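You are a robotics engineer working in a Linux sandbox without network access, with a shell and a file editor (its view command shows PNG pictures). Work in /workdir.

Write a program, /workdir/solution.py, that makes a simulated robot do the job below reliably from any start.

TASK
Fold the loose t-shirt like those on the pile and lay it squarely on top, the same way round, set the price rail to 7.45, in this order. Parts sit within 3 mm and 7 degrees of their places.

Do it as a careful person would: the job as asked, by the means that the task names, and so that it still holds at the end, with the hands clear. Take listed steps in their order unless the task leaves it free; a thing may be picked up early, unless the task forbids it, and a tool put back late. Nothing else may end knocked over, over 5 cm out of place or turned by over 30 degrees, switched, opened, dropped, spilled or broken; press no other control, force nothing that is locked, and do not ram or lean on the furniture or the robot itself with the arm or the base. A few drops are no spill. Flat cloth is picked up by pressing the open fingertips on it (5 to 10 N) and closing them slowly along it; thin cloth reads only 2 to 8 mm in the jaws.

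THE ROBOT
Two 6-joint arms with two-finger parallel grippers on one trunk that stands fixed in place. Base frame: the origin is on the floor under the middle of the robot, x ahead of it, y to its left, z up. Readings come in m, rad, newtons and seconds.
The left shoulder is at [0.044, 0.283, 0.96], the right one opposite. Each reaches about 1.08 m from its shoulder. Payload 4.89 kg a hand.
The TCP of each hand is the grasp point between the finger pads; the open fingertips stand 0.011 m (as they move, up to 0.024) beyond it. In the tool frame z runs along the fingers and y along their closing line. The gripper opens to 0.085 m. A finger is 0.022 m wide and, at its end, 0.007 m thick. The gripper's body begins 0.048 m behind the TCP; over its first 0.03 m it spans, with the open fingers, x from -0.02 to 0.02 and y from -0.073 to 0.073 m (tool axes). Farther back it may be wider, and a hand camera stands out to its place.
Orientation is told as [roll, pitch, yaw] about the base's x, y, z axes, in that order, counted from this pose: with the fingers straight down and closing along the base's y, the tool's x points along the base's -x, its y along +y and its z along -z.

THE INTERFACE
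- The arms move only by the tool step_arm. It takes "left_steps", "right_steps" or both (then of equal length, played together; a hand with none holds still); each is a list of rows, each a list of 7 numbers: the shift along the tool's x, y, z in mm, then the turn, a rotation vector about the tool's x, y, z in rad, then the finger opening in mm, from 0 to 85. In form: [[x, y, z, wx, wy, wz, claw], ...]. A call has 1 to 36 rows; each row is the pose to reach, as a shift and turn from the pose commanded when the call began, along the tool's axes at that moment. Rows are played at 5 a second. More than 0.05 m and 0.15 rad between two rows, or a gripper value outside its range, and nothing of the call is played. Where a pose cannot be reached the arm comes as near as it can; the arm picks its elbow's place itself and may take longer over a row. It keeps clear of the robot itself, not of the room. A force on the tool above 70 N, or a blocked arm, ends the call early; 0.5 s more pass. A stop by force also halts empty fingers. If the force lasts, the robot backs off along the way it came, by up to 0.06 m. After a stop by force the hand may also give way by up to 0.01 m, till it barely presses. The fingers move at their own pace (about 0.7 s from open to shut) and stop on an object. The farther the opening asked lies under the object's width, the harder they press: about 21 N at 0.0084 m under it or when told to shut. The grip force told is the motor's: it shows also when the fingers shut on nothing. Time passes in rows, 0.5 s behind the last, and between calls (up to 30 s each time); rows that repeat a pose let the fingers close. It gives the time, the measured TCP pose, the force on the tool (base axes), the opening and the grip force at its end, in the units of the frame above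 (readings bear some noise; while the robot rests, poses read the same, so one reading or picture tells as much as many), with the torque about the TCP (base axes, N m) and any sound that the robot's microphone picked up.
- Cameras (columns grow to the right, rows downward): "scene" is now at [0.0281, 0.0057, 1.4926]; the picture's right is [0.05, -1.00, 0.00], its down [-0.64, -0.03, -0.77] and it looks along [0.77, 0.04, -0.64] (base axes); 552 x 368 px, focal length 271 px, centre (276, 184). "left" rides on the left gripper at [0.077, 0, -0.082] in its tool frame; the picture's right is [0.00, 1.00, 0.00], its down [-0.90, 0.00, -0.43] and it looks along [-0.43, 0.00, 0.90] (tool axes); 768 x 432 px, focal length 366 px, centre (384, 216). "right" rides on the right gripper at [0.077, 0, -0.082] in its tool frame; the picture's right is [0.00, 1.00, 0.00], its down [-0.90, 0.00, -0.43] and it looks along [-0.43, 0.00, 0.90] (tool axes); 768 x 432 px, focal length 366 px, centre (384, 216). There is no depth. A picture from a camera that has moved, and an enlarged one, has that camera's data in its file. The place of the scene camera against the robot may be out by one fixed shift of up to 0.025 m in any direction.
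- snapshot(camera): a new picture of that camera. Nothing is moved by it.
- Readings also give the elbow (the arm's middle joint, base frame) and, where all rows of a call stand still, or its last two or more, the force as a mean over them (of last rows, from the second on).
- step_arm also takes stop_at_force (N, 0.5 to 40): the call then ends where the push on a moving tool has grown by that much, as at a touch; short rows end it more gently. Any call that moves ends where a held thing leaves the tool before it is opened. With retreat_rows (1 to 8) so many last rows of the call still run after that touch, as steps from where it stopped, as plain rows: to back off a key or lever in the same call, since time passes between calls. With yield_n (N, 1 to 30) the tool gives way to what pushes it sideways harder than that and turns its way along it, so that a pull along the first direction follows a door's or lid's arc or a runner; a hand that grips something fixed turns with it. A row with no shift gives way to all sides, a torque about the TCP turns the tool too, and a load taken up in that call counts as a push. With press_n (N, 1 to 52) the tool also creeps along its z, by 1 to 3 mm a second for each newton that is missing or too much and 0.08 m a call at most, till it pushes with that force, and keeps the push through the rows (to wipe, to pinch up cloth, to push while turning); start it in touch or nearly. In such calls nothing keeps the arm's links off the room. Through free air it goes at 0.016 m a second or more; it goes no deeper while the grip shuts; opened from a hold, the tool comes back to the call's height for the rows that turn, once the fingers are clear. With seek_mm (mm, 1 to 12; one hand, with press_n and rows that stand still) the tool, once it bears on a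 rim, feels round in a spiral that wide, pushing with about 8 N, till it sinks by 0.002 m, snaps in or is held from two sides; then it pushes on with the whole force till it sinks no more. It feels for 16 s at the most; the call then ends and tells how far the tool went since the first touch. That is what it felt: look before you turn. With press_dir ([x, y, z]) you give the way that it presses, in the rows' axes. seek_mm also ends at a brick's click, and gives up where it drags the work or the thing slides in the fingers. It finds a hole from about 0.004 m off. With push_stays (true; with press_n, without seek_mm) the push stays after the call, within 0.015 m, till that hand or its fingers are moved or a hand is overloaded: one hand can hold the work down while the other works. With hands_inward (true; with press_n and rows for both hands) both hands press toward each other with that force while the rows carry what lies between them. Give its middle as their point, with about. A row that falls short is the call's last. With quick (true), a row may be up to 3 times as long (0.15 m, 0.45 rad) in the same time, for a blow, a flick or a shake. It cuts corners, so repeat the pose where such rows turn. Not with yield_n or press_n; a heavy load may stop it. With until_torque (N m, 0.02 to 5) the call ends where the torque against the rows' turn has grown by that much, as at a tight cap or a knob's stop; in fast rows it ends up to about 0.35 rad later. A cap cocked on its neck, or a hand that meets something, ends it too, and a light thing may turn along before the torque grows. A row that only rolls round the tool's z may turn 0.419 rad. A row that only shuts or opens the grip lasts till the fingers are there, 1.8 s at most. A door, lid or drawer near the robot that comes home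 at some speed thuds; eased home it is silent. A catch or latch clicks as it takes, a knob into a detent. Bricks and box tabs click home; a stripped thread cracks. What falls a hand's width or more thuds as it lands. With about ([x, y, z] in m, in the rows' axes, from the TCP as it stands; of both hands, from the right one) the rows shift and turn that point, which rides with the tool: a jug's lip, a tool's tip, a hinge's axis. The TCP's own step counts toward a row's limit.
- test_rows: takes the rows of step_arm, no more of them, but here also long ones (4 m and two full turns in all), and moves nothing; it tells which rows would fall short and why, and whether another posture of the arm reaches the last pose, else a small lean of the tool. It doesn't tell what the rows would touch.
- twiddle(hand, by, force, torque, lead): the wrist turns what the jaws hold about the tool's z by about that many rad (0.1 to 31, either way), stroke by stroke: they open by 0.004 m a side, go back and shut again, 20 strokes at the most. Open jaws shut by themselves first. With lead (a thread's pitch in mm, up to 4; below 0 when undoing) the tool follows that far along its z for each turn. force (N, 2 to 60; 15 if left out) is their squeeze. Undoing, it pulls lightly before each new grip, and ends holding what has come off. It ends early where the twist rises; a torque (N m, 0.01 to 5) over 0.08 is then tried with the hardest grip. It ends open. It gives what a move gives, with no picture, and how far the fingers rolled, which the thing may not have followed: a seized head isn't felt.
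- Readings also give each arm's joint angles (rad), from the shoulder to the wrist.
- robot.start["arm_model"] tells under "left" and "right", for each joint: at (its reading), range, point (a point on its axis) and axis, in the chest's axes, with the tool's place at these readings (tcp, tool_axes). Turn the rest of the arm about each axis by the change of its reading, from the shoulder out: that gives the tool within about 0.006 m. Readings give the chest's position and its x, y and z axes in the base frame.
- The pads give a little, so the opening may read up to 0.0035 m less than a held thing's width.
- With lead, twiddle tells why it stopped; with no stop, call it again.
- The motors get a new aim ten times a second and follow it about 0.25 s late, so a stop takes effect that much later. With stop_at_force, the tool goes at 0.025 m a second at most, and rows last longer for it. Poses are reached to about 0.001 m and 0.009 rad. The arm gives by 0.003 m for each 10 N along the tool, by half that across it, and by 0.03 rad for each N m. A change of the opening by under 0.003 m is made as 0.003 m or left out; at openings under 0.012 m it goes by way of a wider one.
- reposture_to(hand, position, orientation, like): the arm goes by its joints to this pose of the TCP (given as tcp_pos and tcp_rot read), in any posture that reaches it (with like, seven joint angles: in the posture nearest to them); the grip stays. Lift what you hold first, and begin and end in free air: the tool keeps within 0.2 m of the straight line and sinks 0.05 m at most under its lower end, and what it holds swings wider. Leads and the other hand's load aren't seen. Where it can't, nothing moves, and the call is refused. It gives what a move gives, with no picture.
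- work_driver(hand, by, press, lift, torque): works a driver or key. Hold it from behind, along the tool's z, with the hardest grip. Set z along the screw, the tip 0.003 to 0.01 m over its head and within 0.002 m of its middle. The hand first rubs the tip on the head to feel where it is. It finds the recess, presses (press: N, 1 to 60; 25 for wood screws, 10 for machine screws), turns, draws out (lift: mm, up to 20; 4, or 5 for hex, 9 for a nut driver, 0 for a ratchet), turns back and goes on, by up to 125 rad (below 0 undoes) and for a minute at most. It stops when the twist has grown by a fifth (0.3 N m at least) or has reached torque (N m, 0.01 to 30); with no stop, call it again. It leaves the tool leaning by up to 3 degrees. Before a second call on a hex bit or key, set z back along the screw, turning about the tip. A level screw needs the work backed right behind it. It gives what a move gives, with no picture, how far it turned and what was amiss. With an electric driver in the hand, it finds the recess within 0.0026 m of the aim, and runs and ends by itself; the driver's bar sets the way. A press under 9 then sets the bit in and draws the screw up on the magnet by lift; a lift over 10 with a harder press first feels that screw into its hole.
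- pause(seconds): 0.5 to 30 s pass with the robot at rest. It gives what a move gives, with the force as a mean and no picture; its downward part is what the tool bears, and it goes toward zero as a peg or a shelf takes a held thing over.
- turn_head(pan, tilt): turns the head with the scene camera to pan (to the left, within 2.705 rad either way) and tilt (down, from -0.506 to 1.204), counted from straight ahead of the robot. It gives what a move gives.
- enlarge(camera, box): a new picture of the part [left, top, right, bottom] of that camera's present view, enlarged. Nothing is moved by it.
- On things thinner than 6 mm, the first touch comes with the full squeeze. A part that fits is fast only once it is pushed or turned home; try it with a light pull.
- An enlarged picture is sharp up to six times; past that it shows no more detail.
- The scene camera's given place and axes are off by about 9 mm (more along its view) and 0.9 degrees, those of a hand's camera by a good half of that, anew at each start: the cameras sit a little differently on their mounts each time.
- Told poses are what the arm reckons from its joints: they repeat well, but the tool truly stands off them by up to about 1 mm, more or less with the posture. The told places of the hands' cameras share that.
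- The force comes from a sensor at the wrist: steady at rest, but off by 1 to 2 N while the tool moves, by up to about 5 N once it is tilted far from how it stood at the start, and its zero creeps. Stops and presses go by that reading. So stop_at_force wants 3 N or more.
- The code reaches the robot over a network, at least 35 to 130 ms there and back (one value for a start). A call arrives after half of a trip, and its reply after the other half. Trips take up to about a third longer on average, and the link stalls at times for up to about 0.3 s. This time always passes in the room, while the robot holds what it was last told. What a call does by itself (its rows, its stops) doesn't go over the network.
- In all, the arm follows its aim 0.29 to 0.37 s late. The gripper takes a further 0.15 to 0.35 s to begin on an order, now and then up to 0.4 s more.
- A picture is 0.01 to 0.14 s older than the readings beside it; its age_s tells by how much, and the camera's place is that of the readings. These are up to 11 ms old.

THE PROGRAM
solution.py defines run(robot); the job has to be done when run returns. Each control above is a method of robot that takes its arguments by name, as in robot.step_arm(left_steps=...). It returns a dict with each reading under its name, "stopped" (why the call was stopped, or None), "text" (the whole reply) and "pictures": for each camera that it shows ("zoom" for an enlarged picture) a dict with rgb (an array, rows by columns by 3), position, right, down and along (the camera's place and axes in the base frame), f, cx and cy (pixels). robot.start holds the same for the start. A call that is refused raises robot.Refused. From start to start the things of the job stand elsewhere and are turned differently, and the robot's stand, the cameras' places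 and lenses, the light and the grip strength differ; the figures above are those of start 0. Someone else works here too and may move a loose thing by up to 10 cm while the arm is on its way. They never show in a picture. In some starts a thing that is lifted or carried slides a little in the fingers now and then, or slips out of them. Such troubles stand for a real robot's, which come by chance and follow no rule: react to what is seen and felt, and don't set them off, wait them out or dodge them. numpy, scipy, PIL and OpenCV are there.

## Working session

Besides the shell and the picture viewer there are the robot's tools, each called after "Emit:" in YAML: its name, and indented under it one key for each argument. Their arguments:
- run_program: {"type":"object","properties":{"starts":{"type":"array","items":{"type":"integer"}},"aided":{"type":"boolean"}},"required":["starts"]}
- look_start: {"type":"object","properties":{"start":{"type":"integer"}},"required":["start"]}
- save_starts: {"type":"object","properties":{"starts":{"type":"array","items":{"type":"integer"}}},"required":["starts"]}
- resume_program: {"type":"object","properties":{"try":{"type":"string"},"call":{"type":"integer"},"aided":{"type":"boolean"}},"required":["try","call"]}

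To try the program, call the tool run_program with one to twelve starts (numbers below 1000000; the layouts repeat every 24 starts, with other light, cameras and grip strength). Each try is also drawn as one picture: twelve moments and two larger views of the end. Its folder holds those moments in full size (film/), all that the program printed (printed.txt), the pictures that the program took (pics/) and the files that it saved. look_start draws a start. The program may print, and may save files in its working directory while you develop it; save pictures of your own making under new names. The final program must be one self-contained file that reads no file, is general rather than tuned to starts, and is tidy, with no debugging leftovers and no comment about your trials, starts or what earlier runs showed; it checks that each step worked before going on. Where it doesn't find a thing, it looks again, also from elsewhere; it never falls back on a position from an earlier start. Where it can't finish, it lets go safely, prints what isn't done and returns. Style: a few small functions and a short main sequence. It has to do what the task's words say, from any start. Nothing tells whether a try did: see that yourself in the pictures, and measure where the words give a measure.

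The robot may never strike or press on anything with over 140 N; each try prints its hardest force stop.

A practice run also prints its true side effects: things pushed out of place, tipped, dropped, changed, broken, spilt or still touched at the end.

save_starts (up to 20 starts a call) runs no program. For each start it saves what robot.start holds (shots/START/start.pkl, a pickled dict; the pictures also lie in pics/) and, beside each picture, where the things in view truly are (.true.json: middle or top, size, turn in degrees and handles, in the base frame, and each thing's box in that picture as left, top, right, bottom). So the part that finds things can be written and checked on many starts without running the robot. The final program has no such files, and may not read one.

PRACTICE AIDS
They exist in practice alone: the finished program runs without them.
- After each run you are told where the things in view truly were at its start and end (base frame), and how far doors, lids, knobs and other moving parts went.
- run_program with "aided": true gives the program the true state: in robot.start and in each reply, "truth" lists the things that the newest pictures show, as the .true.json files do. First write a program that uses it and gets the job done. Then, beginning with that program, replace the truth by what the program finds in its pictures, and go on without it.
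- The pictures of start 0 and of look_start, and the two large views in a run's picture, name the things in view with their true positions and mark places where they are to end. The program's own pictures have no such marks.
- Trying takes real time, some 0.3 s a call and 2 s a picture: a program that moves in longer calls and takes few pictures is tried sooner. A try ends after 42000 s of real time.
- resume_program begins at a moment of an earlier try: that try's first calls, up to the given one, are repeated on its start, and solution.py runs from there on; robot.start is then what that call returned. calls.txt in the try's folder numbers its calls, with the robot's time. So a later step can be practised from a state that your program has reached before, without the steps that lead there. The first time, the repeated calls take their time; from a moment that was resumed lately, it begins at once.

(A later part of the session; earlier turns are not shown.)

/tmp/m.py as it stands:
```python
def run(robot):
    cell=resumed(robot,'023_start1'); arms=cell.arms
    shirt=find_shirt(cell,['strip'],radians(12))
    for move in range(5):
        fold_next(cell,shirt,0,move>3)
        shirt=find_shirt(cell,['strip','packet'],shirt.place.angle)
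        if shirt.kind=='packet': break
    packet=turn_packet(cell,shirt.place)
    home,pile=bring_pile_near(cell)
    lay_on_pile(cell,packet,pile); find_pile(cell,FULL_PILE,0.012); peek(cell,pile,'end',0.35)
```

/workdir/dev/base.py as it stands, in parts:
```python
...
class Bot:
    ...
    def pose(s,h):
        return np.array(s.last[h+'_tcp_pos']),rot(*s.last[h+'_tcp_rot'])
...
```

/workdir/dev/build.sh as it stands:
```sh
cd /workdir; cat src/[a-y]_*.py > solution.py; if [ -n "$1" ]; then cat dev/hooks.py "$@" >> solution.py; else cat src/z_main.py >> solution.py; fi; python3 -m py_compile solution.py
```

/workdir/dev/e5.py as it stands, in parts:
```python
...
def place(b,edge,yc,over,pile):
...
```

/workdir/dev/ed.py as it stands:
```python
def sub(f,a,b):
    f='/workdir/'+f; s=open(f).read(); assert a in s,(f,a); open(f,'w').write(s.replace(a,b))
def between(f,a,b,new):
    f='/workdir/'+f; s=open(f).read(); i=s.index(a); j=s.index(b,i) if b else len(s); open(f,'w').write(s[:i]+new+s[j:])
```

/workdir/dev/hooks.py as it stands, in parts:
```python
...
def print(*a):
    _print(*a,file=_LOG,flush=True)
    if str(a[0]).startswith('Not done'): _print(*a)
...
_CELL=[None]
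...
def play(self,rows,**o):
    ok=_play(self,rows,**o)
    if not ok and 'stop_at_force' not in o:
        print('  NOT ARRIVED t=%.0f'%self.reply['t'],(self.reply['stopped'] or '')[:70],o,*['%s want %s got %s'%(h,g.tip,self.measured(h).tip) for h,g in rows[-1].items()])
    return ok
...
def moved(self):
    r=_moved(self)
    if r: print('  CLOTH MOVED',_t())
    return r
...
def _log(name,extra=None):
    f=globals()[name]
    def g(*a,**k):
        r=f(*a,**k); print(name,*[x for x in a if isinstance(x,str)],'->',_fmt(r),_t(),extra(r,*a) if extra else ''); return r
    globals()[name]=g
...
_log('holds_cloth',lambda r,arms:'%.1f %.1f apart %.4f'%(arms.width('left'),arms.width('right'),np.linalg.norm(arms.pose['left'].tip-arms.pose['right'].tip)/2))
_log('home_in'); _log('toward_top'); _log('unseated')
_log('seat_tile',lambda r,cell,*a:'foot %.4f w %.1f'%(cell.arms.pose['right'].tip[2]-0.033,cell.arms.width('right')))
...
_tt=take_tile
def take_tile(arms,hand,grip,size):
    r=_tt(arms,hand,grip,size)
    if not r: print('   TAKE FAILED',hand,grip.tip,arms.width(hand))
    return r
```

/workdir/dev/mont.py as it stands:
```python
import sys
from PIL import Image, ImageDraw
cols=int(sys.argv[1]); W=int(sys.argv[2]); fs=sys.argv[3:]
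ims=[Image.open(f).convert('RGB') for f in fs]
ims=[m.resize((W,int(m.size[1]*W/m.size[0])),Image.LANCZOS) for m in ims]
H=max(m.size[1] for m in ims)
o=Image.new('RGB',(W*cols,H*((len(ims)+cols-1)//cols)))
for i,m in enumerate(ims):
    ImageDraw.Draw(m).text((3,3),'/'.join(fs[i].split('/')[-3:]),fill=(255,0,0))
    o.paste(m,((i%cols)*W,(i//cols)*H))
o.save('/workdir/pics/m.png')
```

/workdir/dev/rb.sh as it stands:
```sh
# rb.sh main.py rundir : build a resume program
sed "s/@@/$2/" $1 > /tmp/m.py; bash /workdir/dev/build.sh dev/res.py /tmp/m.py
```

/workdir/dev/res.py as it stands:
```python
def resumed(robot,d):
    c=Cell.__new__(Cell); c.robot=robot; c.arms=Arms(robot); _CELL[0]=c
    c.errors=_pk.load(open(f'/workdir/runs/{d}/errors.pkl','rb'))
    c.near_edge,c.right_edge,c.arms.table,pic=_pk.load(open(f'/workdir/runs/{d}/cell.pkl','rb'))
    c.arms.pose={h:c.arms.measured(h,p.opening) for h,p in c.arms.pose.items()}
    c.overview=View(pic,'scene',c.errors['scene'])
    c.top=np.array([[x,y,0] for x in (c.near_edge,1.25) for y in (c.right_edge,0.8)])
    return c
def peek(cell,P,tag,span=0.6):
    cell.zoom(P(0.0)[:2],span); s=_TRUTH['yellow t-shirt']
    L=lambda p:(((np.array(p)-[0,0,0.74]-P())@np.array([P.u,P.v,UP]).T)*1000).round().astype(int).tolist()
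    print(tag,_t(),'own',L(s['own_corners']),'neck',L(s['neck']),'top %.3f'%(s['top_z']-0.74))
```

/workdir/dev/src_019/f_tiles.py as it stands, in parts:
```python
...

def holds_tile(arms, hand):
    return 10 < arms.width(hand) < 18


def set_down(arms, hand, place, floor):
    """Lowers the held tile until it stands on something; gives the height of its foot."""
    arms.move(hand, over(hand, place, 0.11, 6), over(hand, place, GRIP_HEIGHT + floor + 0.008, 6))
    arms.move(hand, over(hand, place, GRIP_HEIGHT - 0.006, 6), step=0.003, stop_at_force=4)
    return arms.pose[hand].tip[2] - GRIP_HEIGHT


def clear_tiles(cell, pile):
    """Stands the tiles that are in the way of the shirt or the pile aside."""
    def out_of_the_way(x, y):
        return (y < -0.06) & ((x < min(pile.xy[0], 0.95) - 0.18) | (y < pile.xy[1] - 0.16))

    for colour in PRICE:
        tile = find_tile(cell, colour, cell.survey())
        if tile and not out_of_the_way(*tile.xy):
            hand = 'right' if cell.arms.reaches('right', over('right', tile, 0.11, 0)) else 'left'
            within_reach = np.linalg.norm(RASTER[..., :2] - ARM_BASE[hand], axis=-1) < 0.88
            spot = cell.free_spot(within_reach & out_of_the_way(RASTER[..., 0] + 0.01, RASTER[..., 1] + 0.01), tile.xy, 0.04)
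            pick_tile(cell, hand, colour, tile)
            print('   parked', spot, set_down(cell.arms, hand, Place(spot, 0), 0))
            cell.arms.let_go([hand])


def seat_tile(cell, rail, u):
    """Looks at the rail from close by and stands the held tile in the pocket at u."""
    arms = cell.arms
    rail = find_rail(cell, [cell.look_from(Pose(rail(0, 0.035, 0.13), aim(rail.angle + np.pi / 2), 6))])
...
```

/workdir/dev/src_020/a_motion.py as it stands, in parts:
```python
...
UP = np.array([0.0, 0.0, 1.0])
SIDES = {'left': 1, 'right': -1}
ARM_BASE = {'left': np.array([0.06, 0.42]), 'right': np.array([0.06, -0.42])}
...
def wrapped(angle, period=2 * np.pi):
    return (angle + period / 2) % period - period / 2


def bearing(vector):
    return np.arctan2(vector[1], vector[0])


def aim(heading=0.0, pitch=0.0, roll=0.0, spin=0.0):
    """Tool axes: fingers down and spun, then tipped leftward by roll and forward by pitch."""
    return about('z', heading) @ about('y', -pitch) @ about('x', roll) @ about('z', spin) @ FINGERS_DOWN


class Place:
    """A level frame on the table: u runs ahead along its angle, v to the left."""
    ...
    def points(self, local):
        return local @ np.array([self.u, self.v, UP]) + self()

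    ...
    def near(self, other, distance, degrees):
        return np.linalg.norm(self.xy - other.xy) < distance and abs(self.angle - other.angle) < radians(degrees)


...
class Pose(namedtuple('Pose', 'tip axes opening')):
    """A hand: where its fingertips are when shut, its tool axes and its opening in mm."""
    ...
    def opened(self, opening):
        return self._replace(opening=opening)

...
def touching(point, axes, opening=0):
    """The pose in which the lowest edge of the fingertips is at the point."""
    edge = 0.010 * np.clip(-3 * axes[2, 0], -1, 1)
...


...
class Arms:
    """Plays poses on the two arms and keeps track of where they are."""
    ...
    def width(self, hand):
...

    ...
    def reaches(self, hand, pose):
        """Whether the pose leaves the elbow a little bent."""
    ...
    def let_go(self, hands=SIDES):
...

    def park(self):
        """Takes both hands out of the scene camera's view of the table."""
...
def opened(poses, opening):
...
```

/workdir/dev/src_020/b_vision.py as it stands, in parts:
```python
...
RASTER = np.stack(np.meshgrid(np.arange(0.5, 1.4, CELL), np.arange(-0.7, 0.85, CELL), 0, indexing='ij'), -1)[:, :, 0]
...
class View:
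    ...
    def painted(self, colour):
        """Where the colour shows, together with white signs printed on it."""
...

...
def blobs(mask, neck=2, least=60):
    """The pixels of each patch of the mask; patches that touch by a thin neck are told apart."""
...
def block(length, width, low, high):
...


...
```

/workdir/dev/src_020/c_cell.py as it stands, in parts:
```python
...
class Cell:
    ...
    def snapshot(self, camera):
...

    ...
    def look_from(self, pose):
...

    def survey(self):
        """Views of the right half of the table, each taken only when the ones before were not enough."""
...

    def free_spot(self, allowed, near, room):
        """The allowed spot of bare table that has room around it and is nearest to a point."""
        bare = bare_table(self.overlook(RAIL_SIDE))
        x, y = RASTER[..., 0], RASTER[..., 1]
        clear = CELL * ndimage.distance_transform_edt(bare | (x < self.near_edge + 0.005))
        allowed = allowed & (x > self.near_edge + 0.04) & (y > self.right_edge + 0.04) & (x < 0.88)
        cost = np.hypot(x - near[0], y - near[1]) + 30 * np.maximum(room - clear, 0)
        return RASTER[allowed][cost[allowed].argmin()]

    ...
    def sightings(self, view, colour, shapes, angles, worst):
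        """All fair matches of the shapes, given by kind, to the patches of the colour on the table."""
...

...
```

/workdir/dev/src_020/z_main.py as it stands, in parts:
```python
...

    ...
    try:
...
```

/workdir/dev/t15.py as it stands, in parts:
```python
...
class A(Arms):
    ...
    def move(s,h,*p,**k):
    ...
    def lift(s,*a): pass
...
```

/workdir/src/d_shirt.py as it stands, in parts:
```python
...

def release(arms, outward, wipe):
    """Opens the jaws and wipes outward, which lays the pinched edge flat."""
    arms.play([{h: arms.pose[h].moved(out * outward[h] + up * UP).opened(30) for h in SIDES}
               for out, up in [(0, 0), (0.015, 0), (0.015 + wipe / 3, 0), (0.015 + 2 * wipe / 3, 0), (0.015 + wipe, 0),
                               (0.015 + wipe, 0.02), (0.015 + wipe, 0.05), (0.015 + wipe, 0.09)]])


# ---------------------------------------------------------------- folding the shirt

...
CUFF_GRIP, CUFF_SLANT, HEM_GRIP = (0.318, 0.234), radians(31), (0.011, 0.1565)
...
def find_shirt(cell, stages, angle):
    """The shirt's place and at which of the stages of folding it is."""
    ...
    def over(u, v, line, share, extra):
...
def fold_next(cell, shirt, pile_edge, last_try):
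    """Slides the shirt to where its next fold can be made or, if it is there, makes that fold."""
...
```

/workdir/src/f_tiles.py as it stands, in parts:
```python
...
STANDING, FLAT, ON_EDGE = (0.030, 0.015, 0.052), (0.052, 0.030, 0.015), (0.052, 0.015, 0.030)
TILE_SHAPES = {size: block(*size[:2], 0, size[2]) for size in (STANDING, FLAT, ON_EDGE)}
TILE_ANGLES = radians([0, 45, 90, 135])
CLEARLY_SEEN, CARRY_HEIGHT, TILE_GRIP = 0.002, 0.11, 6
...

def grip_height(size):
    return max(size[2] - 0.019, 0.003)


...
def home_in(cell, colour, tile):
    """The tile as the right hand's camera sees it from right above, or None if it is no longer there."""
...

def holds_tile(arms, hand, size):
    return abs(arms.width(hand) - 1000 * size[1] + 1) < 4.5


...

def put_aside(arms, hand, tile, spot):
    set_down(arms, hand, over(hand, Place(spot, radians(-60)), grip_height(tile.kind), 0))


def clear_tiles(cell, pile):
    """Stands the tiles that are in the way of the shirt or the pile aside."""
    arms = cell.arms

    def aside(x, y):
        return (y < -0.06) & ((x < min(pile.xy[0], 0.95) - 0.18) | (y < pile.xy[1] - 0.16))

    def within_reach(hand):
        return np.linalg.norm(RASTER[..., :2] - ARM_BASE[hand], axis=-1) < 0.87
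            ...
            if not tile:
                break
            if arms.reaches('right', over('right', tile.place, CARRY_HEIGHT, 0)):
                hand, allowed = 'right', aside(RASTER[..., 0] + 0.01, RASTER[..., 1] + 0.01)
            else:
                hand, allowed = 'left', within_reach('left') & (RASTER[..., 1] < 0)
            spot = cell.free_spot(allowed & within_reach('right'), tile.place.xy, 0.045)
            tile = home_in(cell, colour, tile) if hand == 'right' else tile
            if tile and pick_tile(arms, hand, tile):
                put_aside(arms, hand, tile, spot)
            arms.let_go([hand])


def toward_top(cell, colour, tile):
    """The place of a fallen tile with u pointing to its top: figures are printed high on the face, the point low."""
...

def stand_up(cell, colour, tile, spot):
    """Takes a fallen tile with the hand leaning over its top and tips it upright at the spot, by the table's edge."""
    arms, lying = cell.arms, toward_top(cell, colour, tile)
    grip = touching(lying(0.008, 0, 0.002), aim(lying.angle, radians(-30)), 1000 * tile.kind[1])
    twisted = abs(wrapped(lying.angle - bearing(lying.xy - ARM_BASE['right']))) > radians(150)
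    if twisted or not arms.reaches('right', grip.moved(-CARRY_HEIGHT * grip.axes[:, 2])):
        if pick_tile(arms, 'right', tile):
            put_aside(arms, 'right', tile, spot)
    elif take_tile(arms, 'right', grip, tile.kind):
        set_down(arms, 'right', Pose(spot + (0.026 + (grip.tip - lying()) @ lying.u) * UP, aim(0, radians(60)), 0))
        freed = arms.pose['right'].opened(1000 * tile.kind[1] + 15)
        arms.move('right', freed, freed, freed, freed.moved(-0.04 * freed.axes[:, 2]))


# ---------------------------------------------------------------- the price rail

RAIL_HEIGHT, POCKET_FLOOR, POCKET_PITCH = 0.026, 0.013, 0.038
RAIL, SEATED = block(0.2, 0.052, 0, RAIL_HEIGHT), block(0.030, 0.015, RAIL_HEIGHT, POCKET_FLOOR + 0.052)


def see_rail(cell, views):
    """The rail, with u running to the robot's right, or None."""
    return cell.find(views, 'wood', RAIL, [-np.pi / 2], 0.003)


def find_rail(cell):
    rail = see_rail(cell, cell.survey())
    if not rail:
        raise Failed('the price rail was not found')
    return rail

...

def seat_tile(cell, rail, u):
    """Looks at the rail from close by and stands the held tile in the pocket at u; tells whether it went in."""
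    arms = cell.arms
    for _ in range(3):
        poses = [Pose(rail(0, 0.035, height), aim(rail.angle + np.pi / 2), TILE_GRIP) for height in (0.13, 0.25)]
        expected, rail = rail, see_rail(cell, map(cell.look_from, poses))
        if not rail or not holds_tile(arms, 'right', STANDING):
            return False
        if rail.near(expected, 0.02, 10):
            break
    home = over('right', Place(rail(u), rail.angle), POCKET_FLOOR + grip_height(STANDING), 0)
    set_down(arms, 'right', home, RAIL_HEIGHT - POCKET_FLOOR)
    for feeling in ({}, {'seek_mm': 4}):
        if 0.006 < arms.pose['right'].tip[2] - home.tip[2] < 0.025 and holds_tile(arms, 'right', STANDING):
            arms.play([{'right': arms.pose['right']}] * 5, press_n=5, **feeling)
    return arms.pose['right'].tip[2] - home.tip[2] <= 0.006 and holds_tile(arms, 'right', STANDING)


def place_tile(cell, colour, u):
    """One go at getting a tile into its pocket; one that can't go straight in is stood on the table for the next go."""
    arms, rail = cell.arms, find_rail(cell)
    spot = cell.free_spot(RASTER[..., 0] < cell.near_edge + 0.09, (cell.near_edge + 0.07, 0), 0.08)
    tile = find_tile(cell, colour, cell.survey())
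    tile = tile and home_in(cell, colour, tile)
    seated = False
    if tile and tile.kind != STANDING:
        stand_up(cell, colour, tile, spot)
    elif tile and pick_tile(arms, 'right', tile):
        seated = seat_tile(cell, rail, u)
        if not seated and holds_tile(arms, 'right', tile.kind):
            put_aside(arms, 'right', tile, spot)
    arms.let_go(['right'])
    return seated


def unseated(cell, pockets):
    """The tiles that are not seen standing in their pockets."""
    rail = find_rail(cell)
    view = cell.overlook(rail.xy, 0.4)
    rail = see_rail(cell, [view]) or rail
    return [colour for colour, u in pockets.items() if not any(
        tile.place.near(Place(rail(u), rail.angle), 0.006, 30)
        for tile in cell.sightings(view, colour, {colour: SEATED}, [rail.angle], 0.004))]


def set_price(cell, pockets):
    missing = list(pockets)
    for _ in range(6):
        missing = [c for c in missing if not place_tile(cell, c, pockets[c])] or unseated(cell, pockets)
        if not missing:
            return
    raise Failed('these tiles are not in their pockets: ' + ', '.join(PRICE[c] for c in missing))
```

View /workdir/pics/m.png

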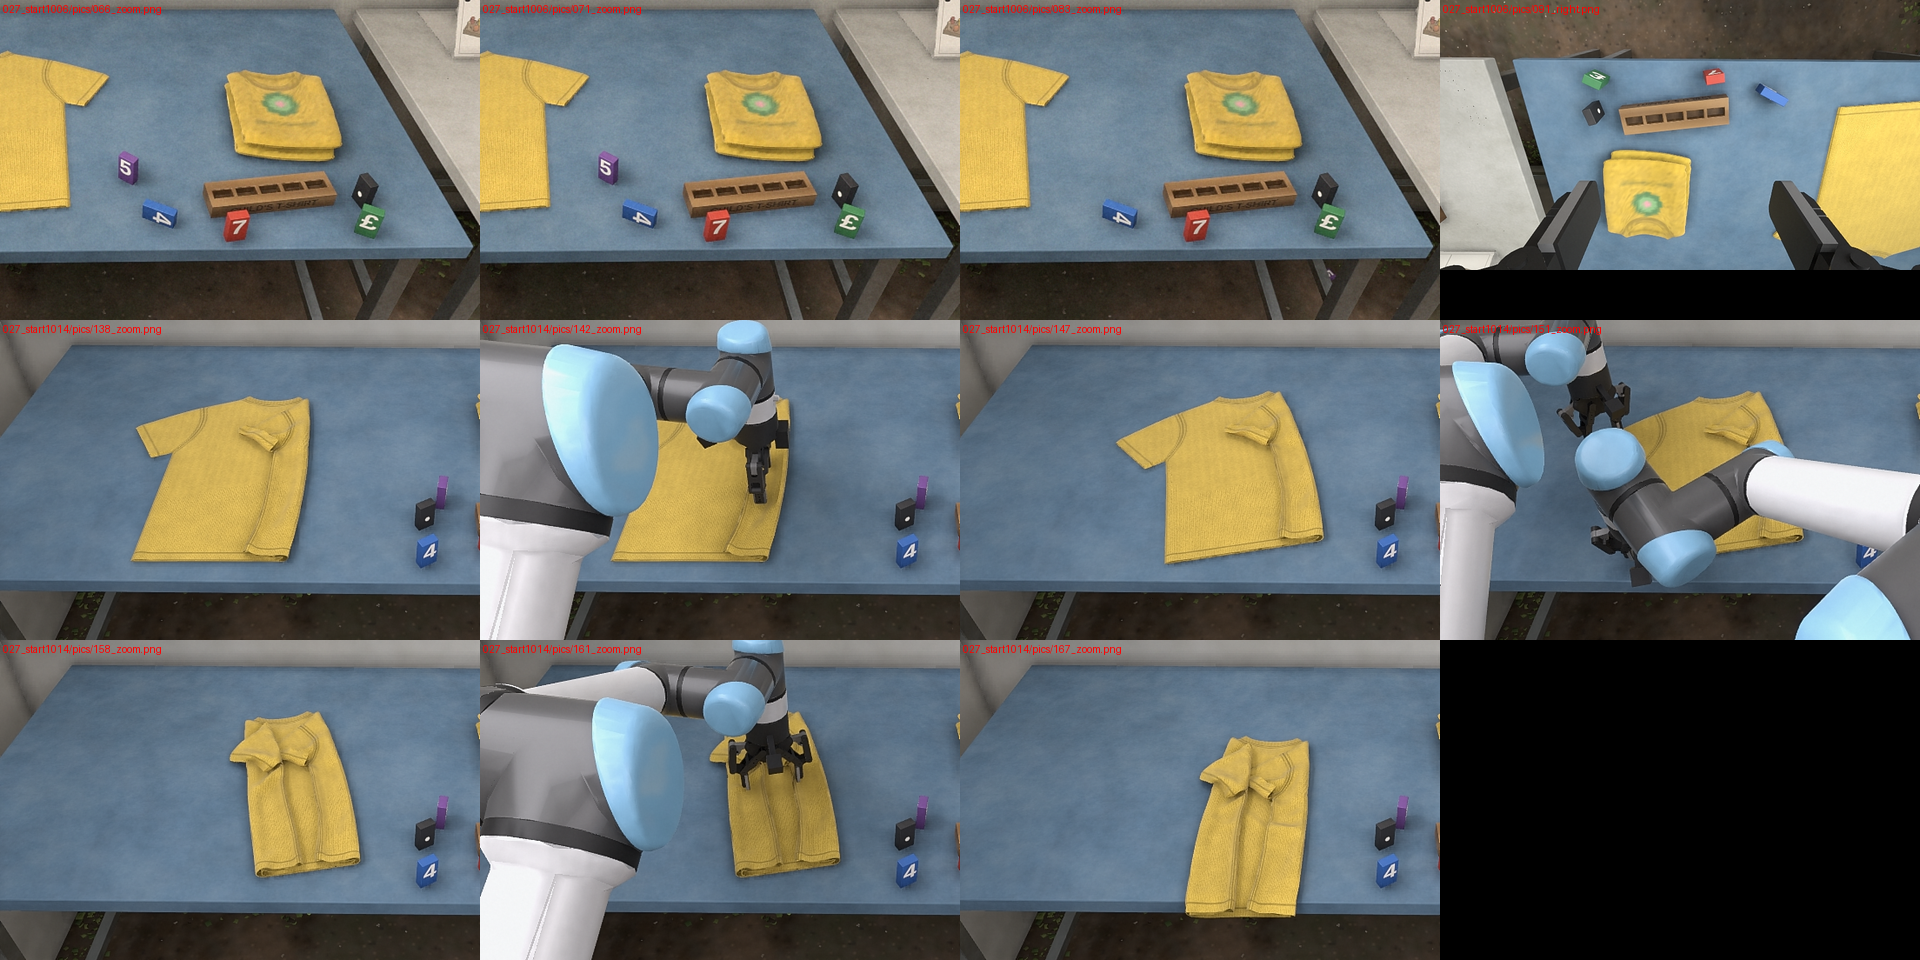

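```bash
cd /workdir && sed -n 1,16p runs/027_start1014/log.txt | cut -c1-150; awk '$2>230 && $2<255' runs/027_start1014/calls.txt | tr '\n' ';'; grep -h "holds_cloth" runs/027*/log.txt runs/023*/log.txt | awk '$8>0.1{printf "%s/%s ", $5,$6}'
cat > dev/g5.py <<'E'
_go=Arms.go
def go(self,stops,**k):
    if len(stops)!=16: return _go(self,stops,**k)
    for i in range(0,16,2):
        _go(self,stops[i:i+2],**k); print(i,self.width('left'),self.width('right'),self.reply['left_contact_force'],self.reply['right_contact_force'],self.reply['stopped'])
        _CELL[0].snapshot('left')
Arms.go=go
def run(robot):
    cell=resumed(robot,'@@'); arms=cell.arms
    shirt=find_shirt(cell,['half'],radians(12))
    fold_next(cell,shirt,0,False); cell.snapshot('left')
    shirt=find_shirt(cell,['half','strip'],shirt.place.angle)
E
bash dev/rb.sh dev/g5.py 027_start1014
```

```text
find_pile -> (0.967 -0.288 -0.5) t=37 
home_in green -> up 1.2mm (0.798 -0.355 6.7) t=72 
   set_down right [ 0.758 -0.42   0.033] short by -0.0008 [-0.2, 0.0, 0.9] w 14.8 (right hand): the force on the tool changed
home_in black -> up 1.9mm (0.837 -0.005 168.6) t=116 
   set_down right [ 0.718 -0.072  0.033] short by 0.0013 [0.1, 0.0, 0.4] w 14.8 (right hand): the force on the tool changed
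home_in blue -> up 1.9mm (0.632 -0.010 138.0) t=152 
   set_down right [ 0.64  -0.072  0.033] short by -0.0003 [0.3, 0.3, 1.2] w 14.8 (right hand): the force on the tool changed
find_shirt -> open 0.7mm (0.645 0.265 -1.6) t=180 
find_shirt -> open 1.2mm (0.638 0.227 2.0) t=193 
holds_cloth -> True t=203 3.2 3.2 apart 0.1634
find_shirt -> half 4.1mm (0.641 0.227 2.3) t=216 
  NOT ARRIVED t=228 stopped in row 3 (left hand): the held thing left the tool; the comman {} left want [0.839 0.091 0.12 ] got [0.838 0.09  0.105]
find_shirt -> half 4.1mm (0.668 0.113 13.5) t=232 
holds_cloth -> True t=242 3.6 3.2 apart 0.1593
find_shirt -> strip 6.8mm (0.667 0.112 15.0) t=254 
  NOT ARRIVED t=264 stopped in row 3 (left hand): the held thing left the tool; the comman {} left want [0.773 0.157 0.12 ] got [0.772 0.158 0.105]
118 232.3 s step_arm;119 232.3 s enlarge;120 237.9 s step_arm;121 239.1 s step_arm;122 239.2 s enlarge;123 242.2 s step_arm;124 246.3 s step_arm;125 249.2 s step_arm;126 250.1 s step_arm;127 254.3 s step_arm;128 254.4 s enlarge;3.3/2.3 3.6/2.6 4.9/3.5 4.3/3.5 2.7/2.7 4.5/2.7 3.2/3.2 5.2/2.3 3.3/3.3 5.1/3.6 3.2/3.2 3.6/3.2 
```

```bash
cd /workdir && cat > dev/g5.py <<'E'
def run(robot):
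    cell=resumed(robot,'@@'); arms=cell.arms
    shirt=Place((0.668,0.113),radians(13.5)); side=1; slant=CUFF_SLANT
    print(arms.width('left'),arms.width('right'),arms.pose['left'].tip); peek(cell,shirt,'arc end'); cell.snapshot('left')
    arms.pose=opened(arms.pose,0)
    release(arms, {'left': -side * Place((0, 0), shirt.angle - slant).v, 'right': -side * shirt.v}, 0.015)
    peek(cell,shirt,'released'); cell.snapshot('left')
    arms.lift(); peek(cell,shirt,'lifted'); cell.snapshot('left')
    arms.park(); peek(cell,shirt,'parked')
E
bash dev/rb.sh dev/g5.py 027_start1014
```

```text
(no output)
```

Emit:
resume_program:
  try: "027_start1014"
  call: 124
  aided: true

```text
start 1014: the program ran to its end; ended at 256 s after 10 calls; force stops 0; side effects: none; picture: runs/028_start1014/film.png
truly, at the start (base frame, m): yellow t-shirt middle [0.875, 0.258, 0.742], its own corners (two of the hem, then the upper outer ends) [[0.638, 0.099, 0.742], [0.649, 0.431, 0.742], [0.998, 0.506, 0.743], [0.982, 0.002, 0.743]], the middle of its top edge [1.078, 0.251, 0.742], 100% lying open; price rail middle [0.72, -0.26, 0.753], turned -90.0 degrees; green pound tile middle [0.798, -0.356, 0.766], turned 6.0 degrees; red seven tile middle [0.659, -0.167, 0.766], turned -165.0 degrees; black point tile middle [0.837, -0.005, 0.766], turned 168.0 degrees; blue four tile middle [0.633, -0.011, 0.766], turned -42.0 degrees; purple five tile middle [0.77, -0.104, 0.766], turned -11.0 degrees
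truly, at the end (base frame, m): yellow t-shirt middle [0.879, 0.166, 0.748], its own corners (two of the hem, then the upper outer ends) [[0.671, 0.1, 0.756], [0.665, 0.128, 0.756], [0.945, 0.294, 0.748], [0.964, 0.232, 0.748]], the middle of its top edge [1.077, 0.209, 0.742], 52% lying open; price rail middle [0.72, -0.26, 0.753], turned -90.0 degrees; green pound tile middle [0.758, -0.42, 0.766], turned -60.0 degrees; red seven tile middle [0.659, -0.167, 0.766], turned -165.0 degrees; black point tile middle [0.718, -0.072, 0.766], turned 120.0 degrees; blue four tile middle [0.64, -0.071, 0.766], turned 120.0 degrees; purple five tile middle [0.77, -0.104, 0.766], turned -11.0 degrees; blue seed tube middle [0.736, -0.85, 0.769], turned -90.0 degrees; soil tamper middle [0.803, -0.85, 0.775], turned -90.0 degrees
```

```bash
cd /workdir && cat runs/028*/log.txt; python3 dev/mont.py 4 480 $(ls runs/028*/pics/*.png | tail -7)
```

```text
3.6 3.2 [0.996 0.186 0.014]
arc end t=246 own [[0, -13, 15], [2, 45, 9], [354, -14, 23], [316, 44, 8]] neck [420, -2, 2] top 0.032
released t=250 own [[0, -13, 16], [0, 21, 15], [349, -22, 105], [317, 44, 10]] neck [420, -2, 2] top 0.115
lifted t=251 own [[0, -13, 16], [1, 14, 16], [350, -22, 121], [317, 44, 9]] neck [420, -2, 2] top 0.131
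parked t=255 own [[0, -13, 16], [1, 15, 16], [312, 111, 8], [316, 47, 8]] neck [420, -2, 2] top 0.033
```

View /workdir/pics/m.png

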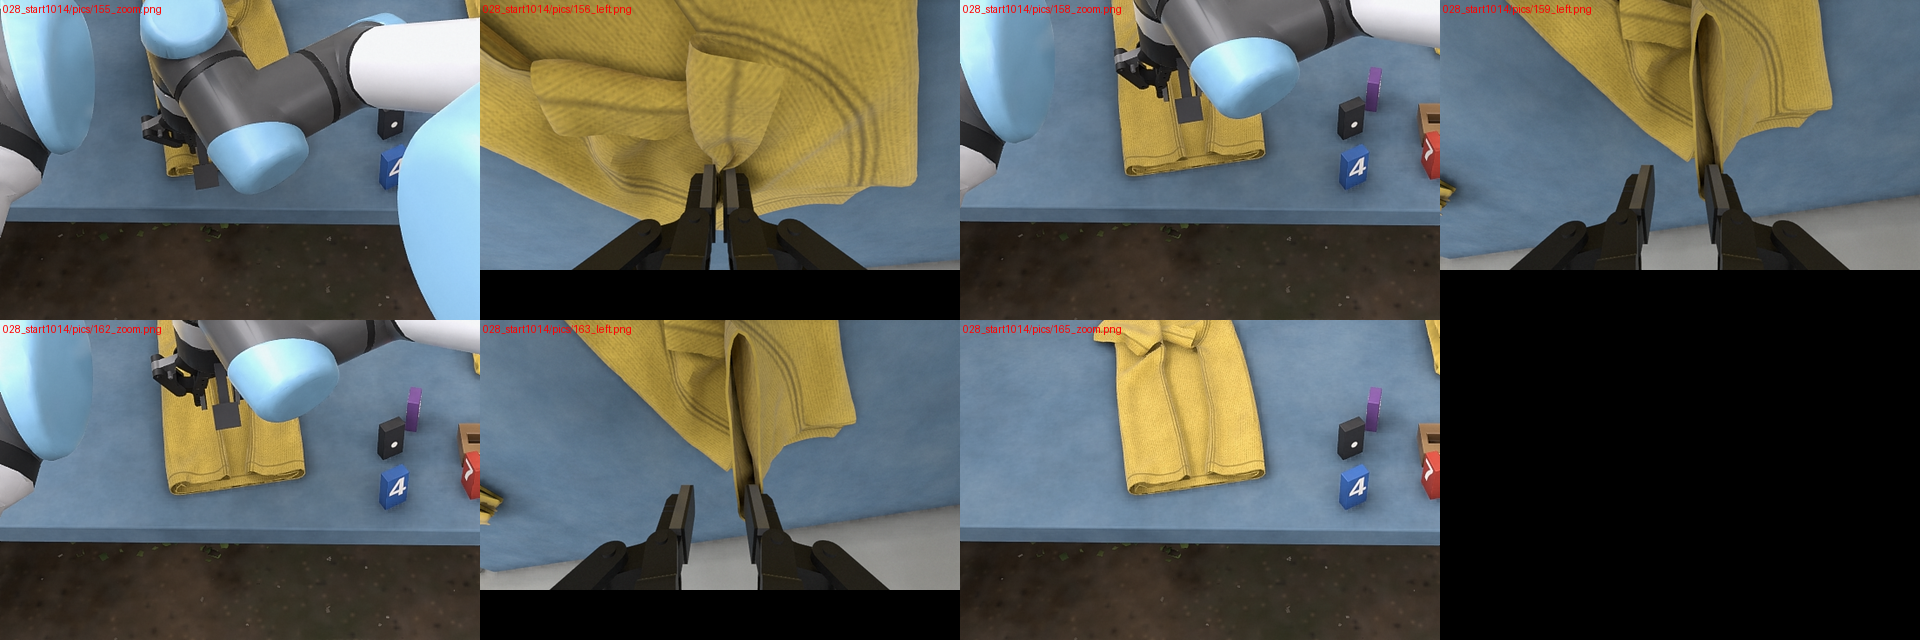

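```bash
cd /workdir && python3 - <<'E'
import sys; sys.path.insert(0,'dev')
from ed import *
f='src/d_shirt.py'
between(f,'def release','# ---------------------------------------------------------------- folding','''def release(arms, outward, wipe, onward=()):
    """Opens the jaws and wipes outward to lay the edge flat; hands that go onward as they rise shed clinging cloth."""
    path = [(out, 0) for out in (0, *(0.015 + np.linspace(0, wipe, 4)))] + [(0.015 + wipe, up) for up in (0.02, 0.05, 0.08)]
    arms.play([{h: arms.pose[h].moved((out + up * (h in onward)) * outward[h] + up * UP).opened(30) for h in SIDES}
               for out, up in path])


''')
sub(f,"""    release(arms, {'left': -side * Place((0, 0), shirt.angle - slant).v, 'right': -side * shirt.v}, 0.015)""",
"""    release(arms, {'left': -side * Place((0, 0), shirt.angle - slant).v, 'right': -side * shirt.v}, 0.015,
            SIDES if side > 0 else ['left'])""")
sub('dev/g5.py',"shirt.v}, 0.015)","shirt.v}, 0.015, SIDES)")

f='src/c_cell.py'
between(f,"        allowed = allowed & (x >","        return RASTER[allowed]",'''        margin = np.minimum(x - self.near_edge, y - self.right_edge)
        allowed = allowed & (margin > 0.04) & (x < 0.88)
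        cost = np.hypot(x - near[0], y - near[1]) + 30 * np.maximum(room - clear, 0) + 2 * np.maximum(0.08 - margin, 0)
''')
f='src/f_tiles.py'
between(f,"TILE_ANGLES =","def grip_height",'''ASKEW = (0.045, 0.028, 0.04)
TILE_ANGLES = radians([0, 45, 90, 135])
CLEARLY_SEEN, CARRY_HEIGHT, CARRY_STEP, TILE_GRIP = 0.002, 0.11, 0.014, 6


def find_tile(cell, colour, views, shapes=TILE_SHAPES, worst=0.004):
    """How and where the tile rests, as two views agree; one alone can't tell a standing tile from a lying one."""
    earlier, agreed = [], []
    for view in views:
        now = cell.sightings(view, colour, shapes, TILE_ANGLES, worst)
        agreed += [a._replace(misfit=(a.misfit + b.misfit) / 2 + np.linalg.norm(a.place.xy - b.place.xy) / 5)
                   for a in now for b in earlier if a.kind == b.kind]
        agreed += [a._replace(misfit=a.misfit + 0.005) for a in now if a.kind == STANDING]
        earlier += now
        if any(tile.misfit < CLEARLY_SEEN for tile in agreed):
            break
    return min((tile for tile in agreed if tile.misfit < worst + 0.003), key=lambda tile: tile.misfit, default=None)


''')
between(f,"def holds_tile","def put_aside",'''def holds_tile(arms, hand):
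    return arms.width(hand) > TILE_GRIP + 4


def take_tile(arms, hand, grip, width):
    """Comes down along the fingers to the grip, or until they touch, shuts them and lifts the tile."""
    grip = grip.opened(min(85, 1000 * width + 15))
    back = -grip.axes[:, 2]
    arms.move(hand, grip.moved((CARRY_HEIGHT - grip.tip[2]) * back), grip.moved(max(0.03, 0.06 - grip.tip[2]) * back))
    arms.move(hand, grip, step=0.005, stop_at_force=5)
    arms.move(hand, *[arms.pose[hand].opened(opening) for opening in (grip.opening - 10, *[TILE_GRIP] * 4)])
    arms.lift(CARRY_HEIGHT, [hand])
    return holds_tile(arms, hand)


def pick_tile(arms, hand, tile):
    return take_tile(arms, hand, over(hand, tile.place, grip_height(tile.kind), 0), tile.kind[1])


def set_down(arms, hand, pose, rim=0.0):
    """Carries the held tile over the pose and lowers it, slowly from the rim on, until it stands on something."""
    pose = pose.opened(TILE_GRIP)
    arms.lift(CARRY_HEIGHT, [hand])
    for height in (CARRY_HEIGHT - pose.tip[2], rim + 0.016):
        if not (arms.move(hand, pose.moved(height * UP), step=CARRY_STEP) and holds_tile(arms, hand)):
            return
    arms.move(hand, pose.moved(-0.006 * UP), step=0.003, stop_at_force=4)


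''')
sub(f,"take_tile(arms, 'right', grip, tile.kind):","take_tile(arms, 'right', grip, tile.kind[1]):")
between(f,"def stand_up","# ---------------------------------------------------------------- the price rail",'''def stand_up(cell, colour, tile, spot):
    """Takes a fallen tile with the hand leaning over its top and tips it upright at the spot; tells if it was gripped."""
    arms, lying = cell.arms, toward_top(cell, colour, tile)
    grip = touching(lying(0.008, 0, 0.002), aim(lying.angle, radians(-30)), 1000 * tile.kind[1])
    twisted = abs(wrapped(lying.angle - bearing(lying.xy - ARM_BASE['right']))) > radians(150)
    if twisted or not arms.reaches('right', grip.moved(-CARRY_HEIGHT * grip.axes[:, 2])):
        return move_tile(arms, 'right', tile, spot)
    if not take_tile(arms, 'right', grip, tile.kind[1]):
        return False
    set_down(arms, 'right', Pose(spot + (0.026 + (grip.tip - lying()) @ lying.u) * UP, aim(0, radians(60)), 0))
    freed = arms.pose['right'].opened(1000 * tile.kind[1] + 15)
    arms.move('right', freed, freed, freed, freed.moved(-0.04 * freed.axes[:, 2]))
    return True


def fish_out(cell, colour, spot):
    """Grips a tile that lies askew or hemmed in by its outline from above, either way across, and lays it on the spot."""
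    arms = cell.arms
    tile = find_tile(cell, colour, cell.survey(), {ASKEW: block(*ASKEW[:2], 0.01, ASKEW[2])}, 0.007)
    for turn in (0, 1) if tile else ():
        view = cell.look_from(Pose(tile.place() + [0.04, 0, CARRY_HEIGHT + 0.02], aim(), 60))
        outlines = [view.points(pixels, 0.025)[:, :2].astype(np.float32) for pixels in blobs(view.painted(colour), 3, 600)]
        for middle, sides, degrees in map(cv2.minAreaRect, outlines):
            across = (np.argmin(sides) + turn) % 2
            grip = over('right', Place(middle, radians(degrees + 90 * (1 - across))), 0.004, 0)
            if np.linalg.norm(middle - tile.place.xy) < 0.03 and take_tile(arms, 'right', grip, sides[across]):
                return set_down(arms, 'right', over('right', Place(spot, 0), 0.004, 0), 0.04)


''')
between(f,"def put_aside","def clear_tiles",'''def put_aside(arms, hand, tile, spot):
    set_down(arms, hand, over(hand, Place(spot, radians(-60)), grip_height(tile.kind), 0))


def move_tile(arms, hand, tile, spot):
    gripped = pick_tile(arms, hand, tile)
    if gripped:
        put_aside(arms, hand, tile, spot)
    return gripped


''')
sub(f,"""            if tile and pick_tile(arms, hand, tile):
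                put_aside(arms, hand, tile, spot)
""","""            if tile:
                move_tile(arms, hand, tile, spot)
""")
between(f,"def seat_tile","def unseated",'''def seat_tile(cell, rail, u):
    """Looks at the rail from close by and stands the held tile in the pocket at u; tells whether it went in."""
    arms = cell.arms
    for _ in range(3):
        poses = [Pose(rail(0, 0.035, height), aim(rail.angle + np.pi / 2), TILE_GRIP) for height in (0.13, 0.25)]
        arms.move('right', poses[0], step=CARRY_STEP)
        expected, rail = rail, holds_tile(arms, 'right') and see_rail(cell, map(cell.look_from, poses))
        if not rail:
            return False
        if rail.near(expected, 0.02, 10):
            break
    home = over('right', Place(rail(u), rail.angle), POCKET_FLOOR + grip_height(STANDING), 0)
    set_down(arms, 'right', home, RAIL_HEIGHT - POCKET_FLOOR)
    for feeling in ({}, {'seek_mm': 4}):
        if 0.006 < arms.pose['right'].tip[2] - home.tip[2] < 0.02 and holds_tile(arms, 'right'):
            arms.play([{'right': arms.pose['right']}] * 5, press_n=5, **feeling)
    return arms.pose['right'].tip[2] - home.tip[2] <= 0.006 and holds_tile(arms, 'right')


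def place_tile(cell, colour, u):
    """One go at getting a tile into its pocket; one that can't go straight in is put on the table for the next go."""
    arms, rail = cell.arms, find_rail(cell)
    spot = cell.free_spot(RASTER[..., 0] < cell.near_edge + 0.09, (cell.near_edge + 0.07, 0), 0.08)
    tile = find_tile(cell, colour, cell.survey())
    tile = tile and home_in(cell, colour, tile)
    standing = bool(tile) and tile.kind == STANDING
    gripped = tile and (pick_tile(arms, 'right', tile) if standing else stand_up(cell, colour, tile, spot))
    seated = gripped and standing and seat_tile(cell, rail, u)
    if not gripped:
        fish_out(cell, colour, spot)
    elif standing and not seated and holds_tile(arms, 'right'):
        put_aside(arms, 'right', tile, spot)
    arms.let_go(['right'])
    return seated


''')
sub(f,"for _ in range(6):\n        missing","for _ in range(8):\n        missing")
sub('dev/hooks.py',"def take_tile(arms,hand,grip,size):\n    r=_tt(arms,hand,grip,size)","def take_tile(arms,hand,grip,size):\n    r=_tt(arms,hand,grip,size)")
sub('dev/hooks.py',"_log('home_in');","_log('home_in'); _log('fish_out');")
E
bash dev/rb.sh dev/g5.py 027_start1014; grep -n sticks runs/027_start1013/log.txt; awk '$2>350 && $2<372' runs/027_start1013/calls.txt | tr '\n' ';'
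```

```text
29:sticks_out -> 0.012312840924997275 t=332 
173 352.3 s step_arm;174 352.4 s snapshot;175 356.0 s step_arm;176 358.4 s step_arm;177 360.2 s step_arm;178 362.0 s step_arm;179 363.2 s step_arm;180 366.4 s step_arm;181 366.5 s enlarge;182 366.7 s enlarge;183 366.9 s enlarge;184 371.4 s step_arm;185 371.5 s snapshot;
```

Emit:
resume_program:
  try: "027_start1014"
  call: 124
  aided: true

```text
start 1014: the program ran to its end; ended at 257 s after 10 calls; force stops 0; side effects: none; picture: runs/029_start1014/film.png
truly, at the start (base frame, m): yellow t-shirt middle [0.875, 0.258, 0.742], its own corners (two of the hem, then the upper outer ends) [[0.638, 0.099, 0.742], [0.649, 0.431, 0.742], [0.998, 0.506, 0.743], [0.982, 0.002, 0.743]], the middle of its top edge [1.078, 0.251, 0.742], 100% lying open; price rail middle [0.72, -0.26, 0.753], turned -90.0 degrees; green pound tile middle [0.798, -0.356, 0.766], turned 6.0 degrees; red seven tile middle [0.659, -0.167, 0.766], turned -165.0 degrees; black point tile middle [0.837, -0.005, 0.766], turned 168.0 degrees; blue four tile middle [0.633, -0.011, 0.766], turned -42.0 degrees; purple five tile middle [0.77, -0.104, 0.766], turned -11.0 degrees
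truly, at the end (base frame, m): yellow t-shirt middle [0.878, 0.152, 0.749], its own corners (two of the hem, then the upper outer ends) [[0.671, 0.099, 0.756], [0.655, 0.131, 0.758], [0.931, 0.223, 0.77], [0.966, 0.225, 0.75]], the middle of its top edge [1.077, 0.208, 0.742], 46% lying open; price rail middle [0.72, -0.26, 0.753], turned -90.0 degrees; green pound tile middle [0.758, -0.42, 0.766], turned -60.0 degrees; red seven tile middle [0.659, -0.167, 0.766], turned -165.0 degrees; black point tile middle [0.718, -0.072, 0.766], turned 120.0 degrees; blue four tile middle [0.64, -0.071, 0.766], turned 120.0 degrees; purple five tile middle [0.77, -0.104, 0.766], turned -11.0 degrees; blue seed tube middle [0.736, -0.85, 0.769], turned -90.0 degrees; soil tamper middle [0.803, -0.85, 0.775], turned -90.0 degrees
```

```bash
cd /workdir && cat runs/029*/log.txt
```

```text
3.6 3.2 [0.996 0.186 0.014]
arc end t=246 own [[0, -13, 15], [2, 45, 9], [354, -14, 23], [316, 44, 8]] neck [420, -2, 2] top 0.032
released t=250 own [[0, -14, 16], [-2, 21, 16], [307, -91, 98], [316, 39, 9]] neck [420, -3, 2] top 0.107
lifted t=253 own [[0, -14, 16], [-7, 20, 18], [308, -93, 125], [316, 37, 11]] neck [420, -3, 2] top 0.134
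parked t=257 own [[0, -14, 16], [-8, 21, 18], [281, 46, 30], [316, 39, 10]] neck [420, -3, 2] top 0.038
```

```bash
cd /workdir; ls; ls runs | tail -20; wc -l src/*; cat dev/build.sh; cat dev/rb.sh; cat dev/res.py
```

```text
__pycache__
dev
pics
runs
shots
solution.py
src
start0
020_start7
021_start7
022_start7
023_start1
023_start10
023_start18
023_start2
023_start3
023_start7
024_start3
025_start10
026_start1
027_start1004
027_start1005
027_start1006
027_start1007
027_start1013
027_start1014
028_start1014
029_start1014
  206 src/a_motion.py
  172 src/b_vision.py
  100 src/c_cell.py
  224 src/d_shirt.py
  118 src/e_pile.py
  234 src/f_tiles.py
   21 src/z_main.py
 1075 total
cd /workdir; cat src/[a-y]_*.py > solution.py; if [ -n "$1" ]; then cat dev/hooks.py "$@" >> solution.py; else cat src/z_main.py >> solution.py; fi; python3 -m py_compile solution.py
# rb.sh main.py rundir : build a resume program
sed "s/@@/$2/" $1 > /tmp/m.py; bash /workdir/dev/build.sh dev/res.py /tmp/m.py
def resumed(robot,d):
    c=Cell.__new__(Cell); c.robot=robot; c.arms=Arms(robot); _CELL[0]=c
    c.errors=_pk.load(open(f'/workdir/runs/{d}/errors.pkl','rb'))
    c.near_edge,c.right_edge,c.arms.table,pic=_pk.load(open(f'/workdir/runs/{d}/cell.pkl','rb'))
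    c.arms.pose={h:c.arms.measured(h,p.opening) for h,p in c.arms.pose.items()}
    c.overview=View(pic,'scene',c.errors['scene'])
    c.top=np.array([[x,y,0] for x in (c.near_edge,1.25) for y in (c.right_edge,0.8)])
    return c
def peek(cell,P,tag,span=0.6):
    cell.zoom(P(0.0)[:2],span); s=_TRUTH['yellow t-shirt']
    L=lambda p:(((np.array(p)-[0,0,0.74]-P())@np.array([P.u,P.v,UP]).T)*1000).round().astype(int).tolist()
    print(tag,_t(),'own',L(s['own_corners']),'neck',L(s['neck']),'top %.3f'%(s['top_z']-0.74))
```

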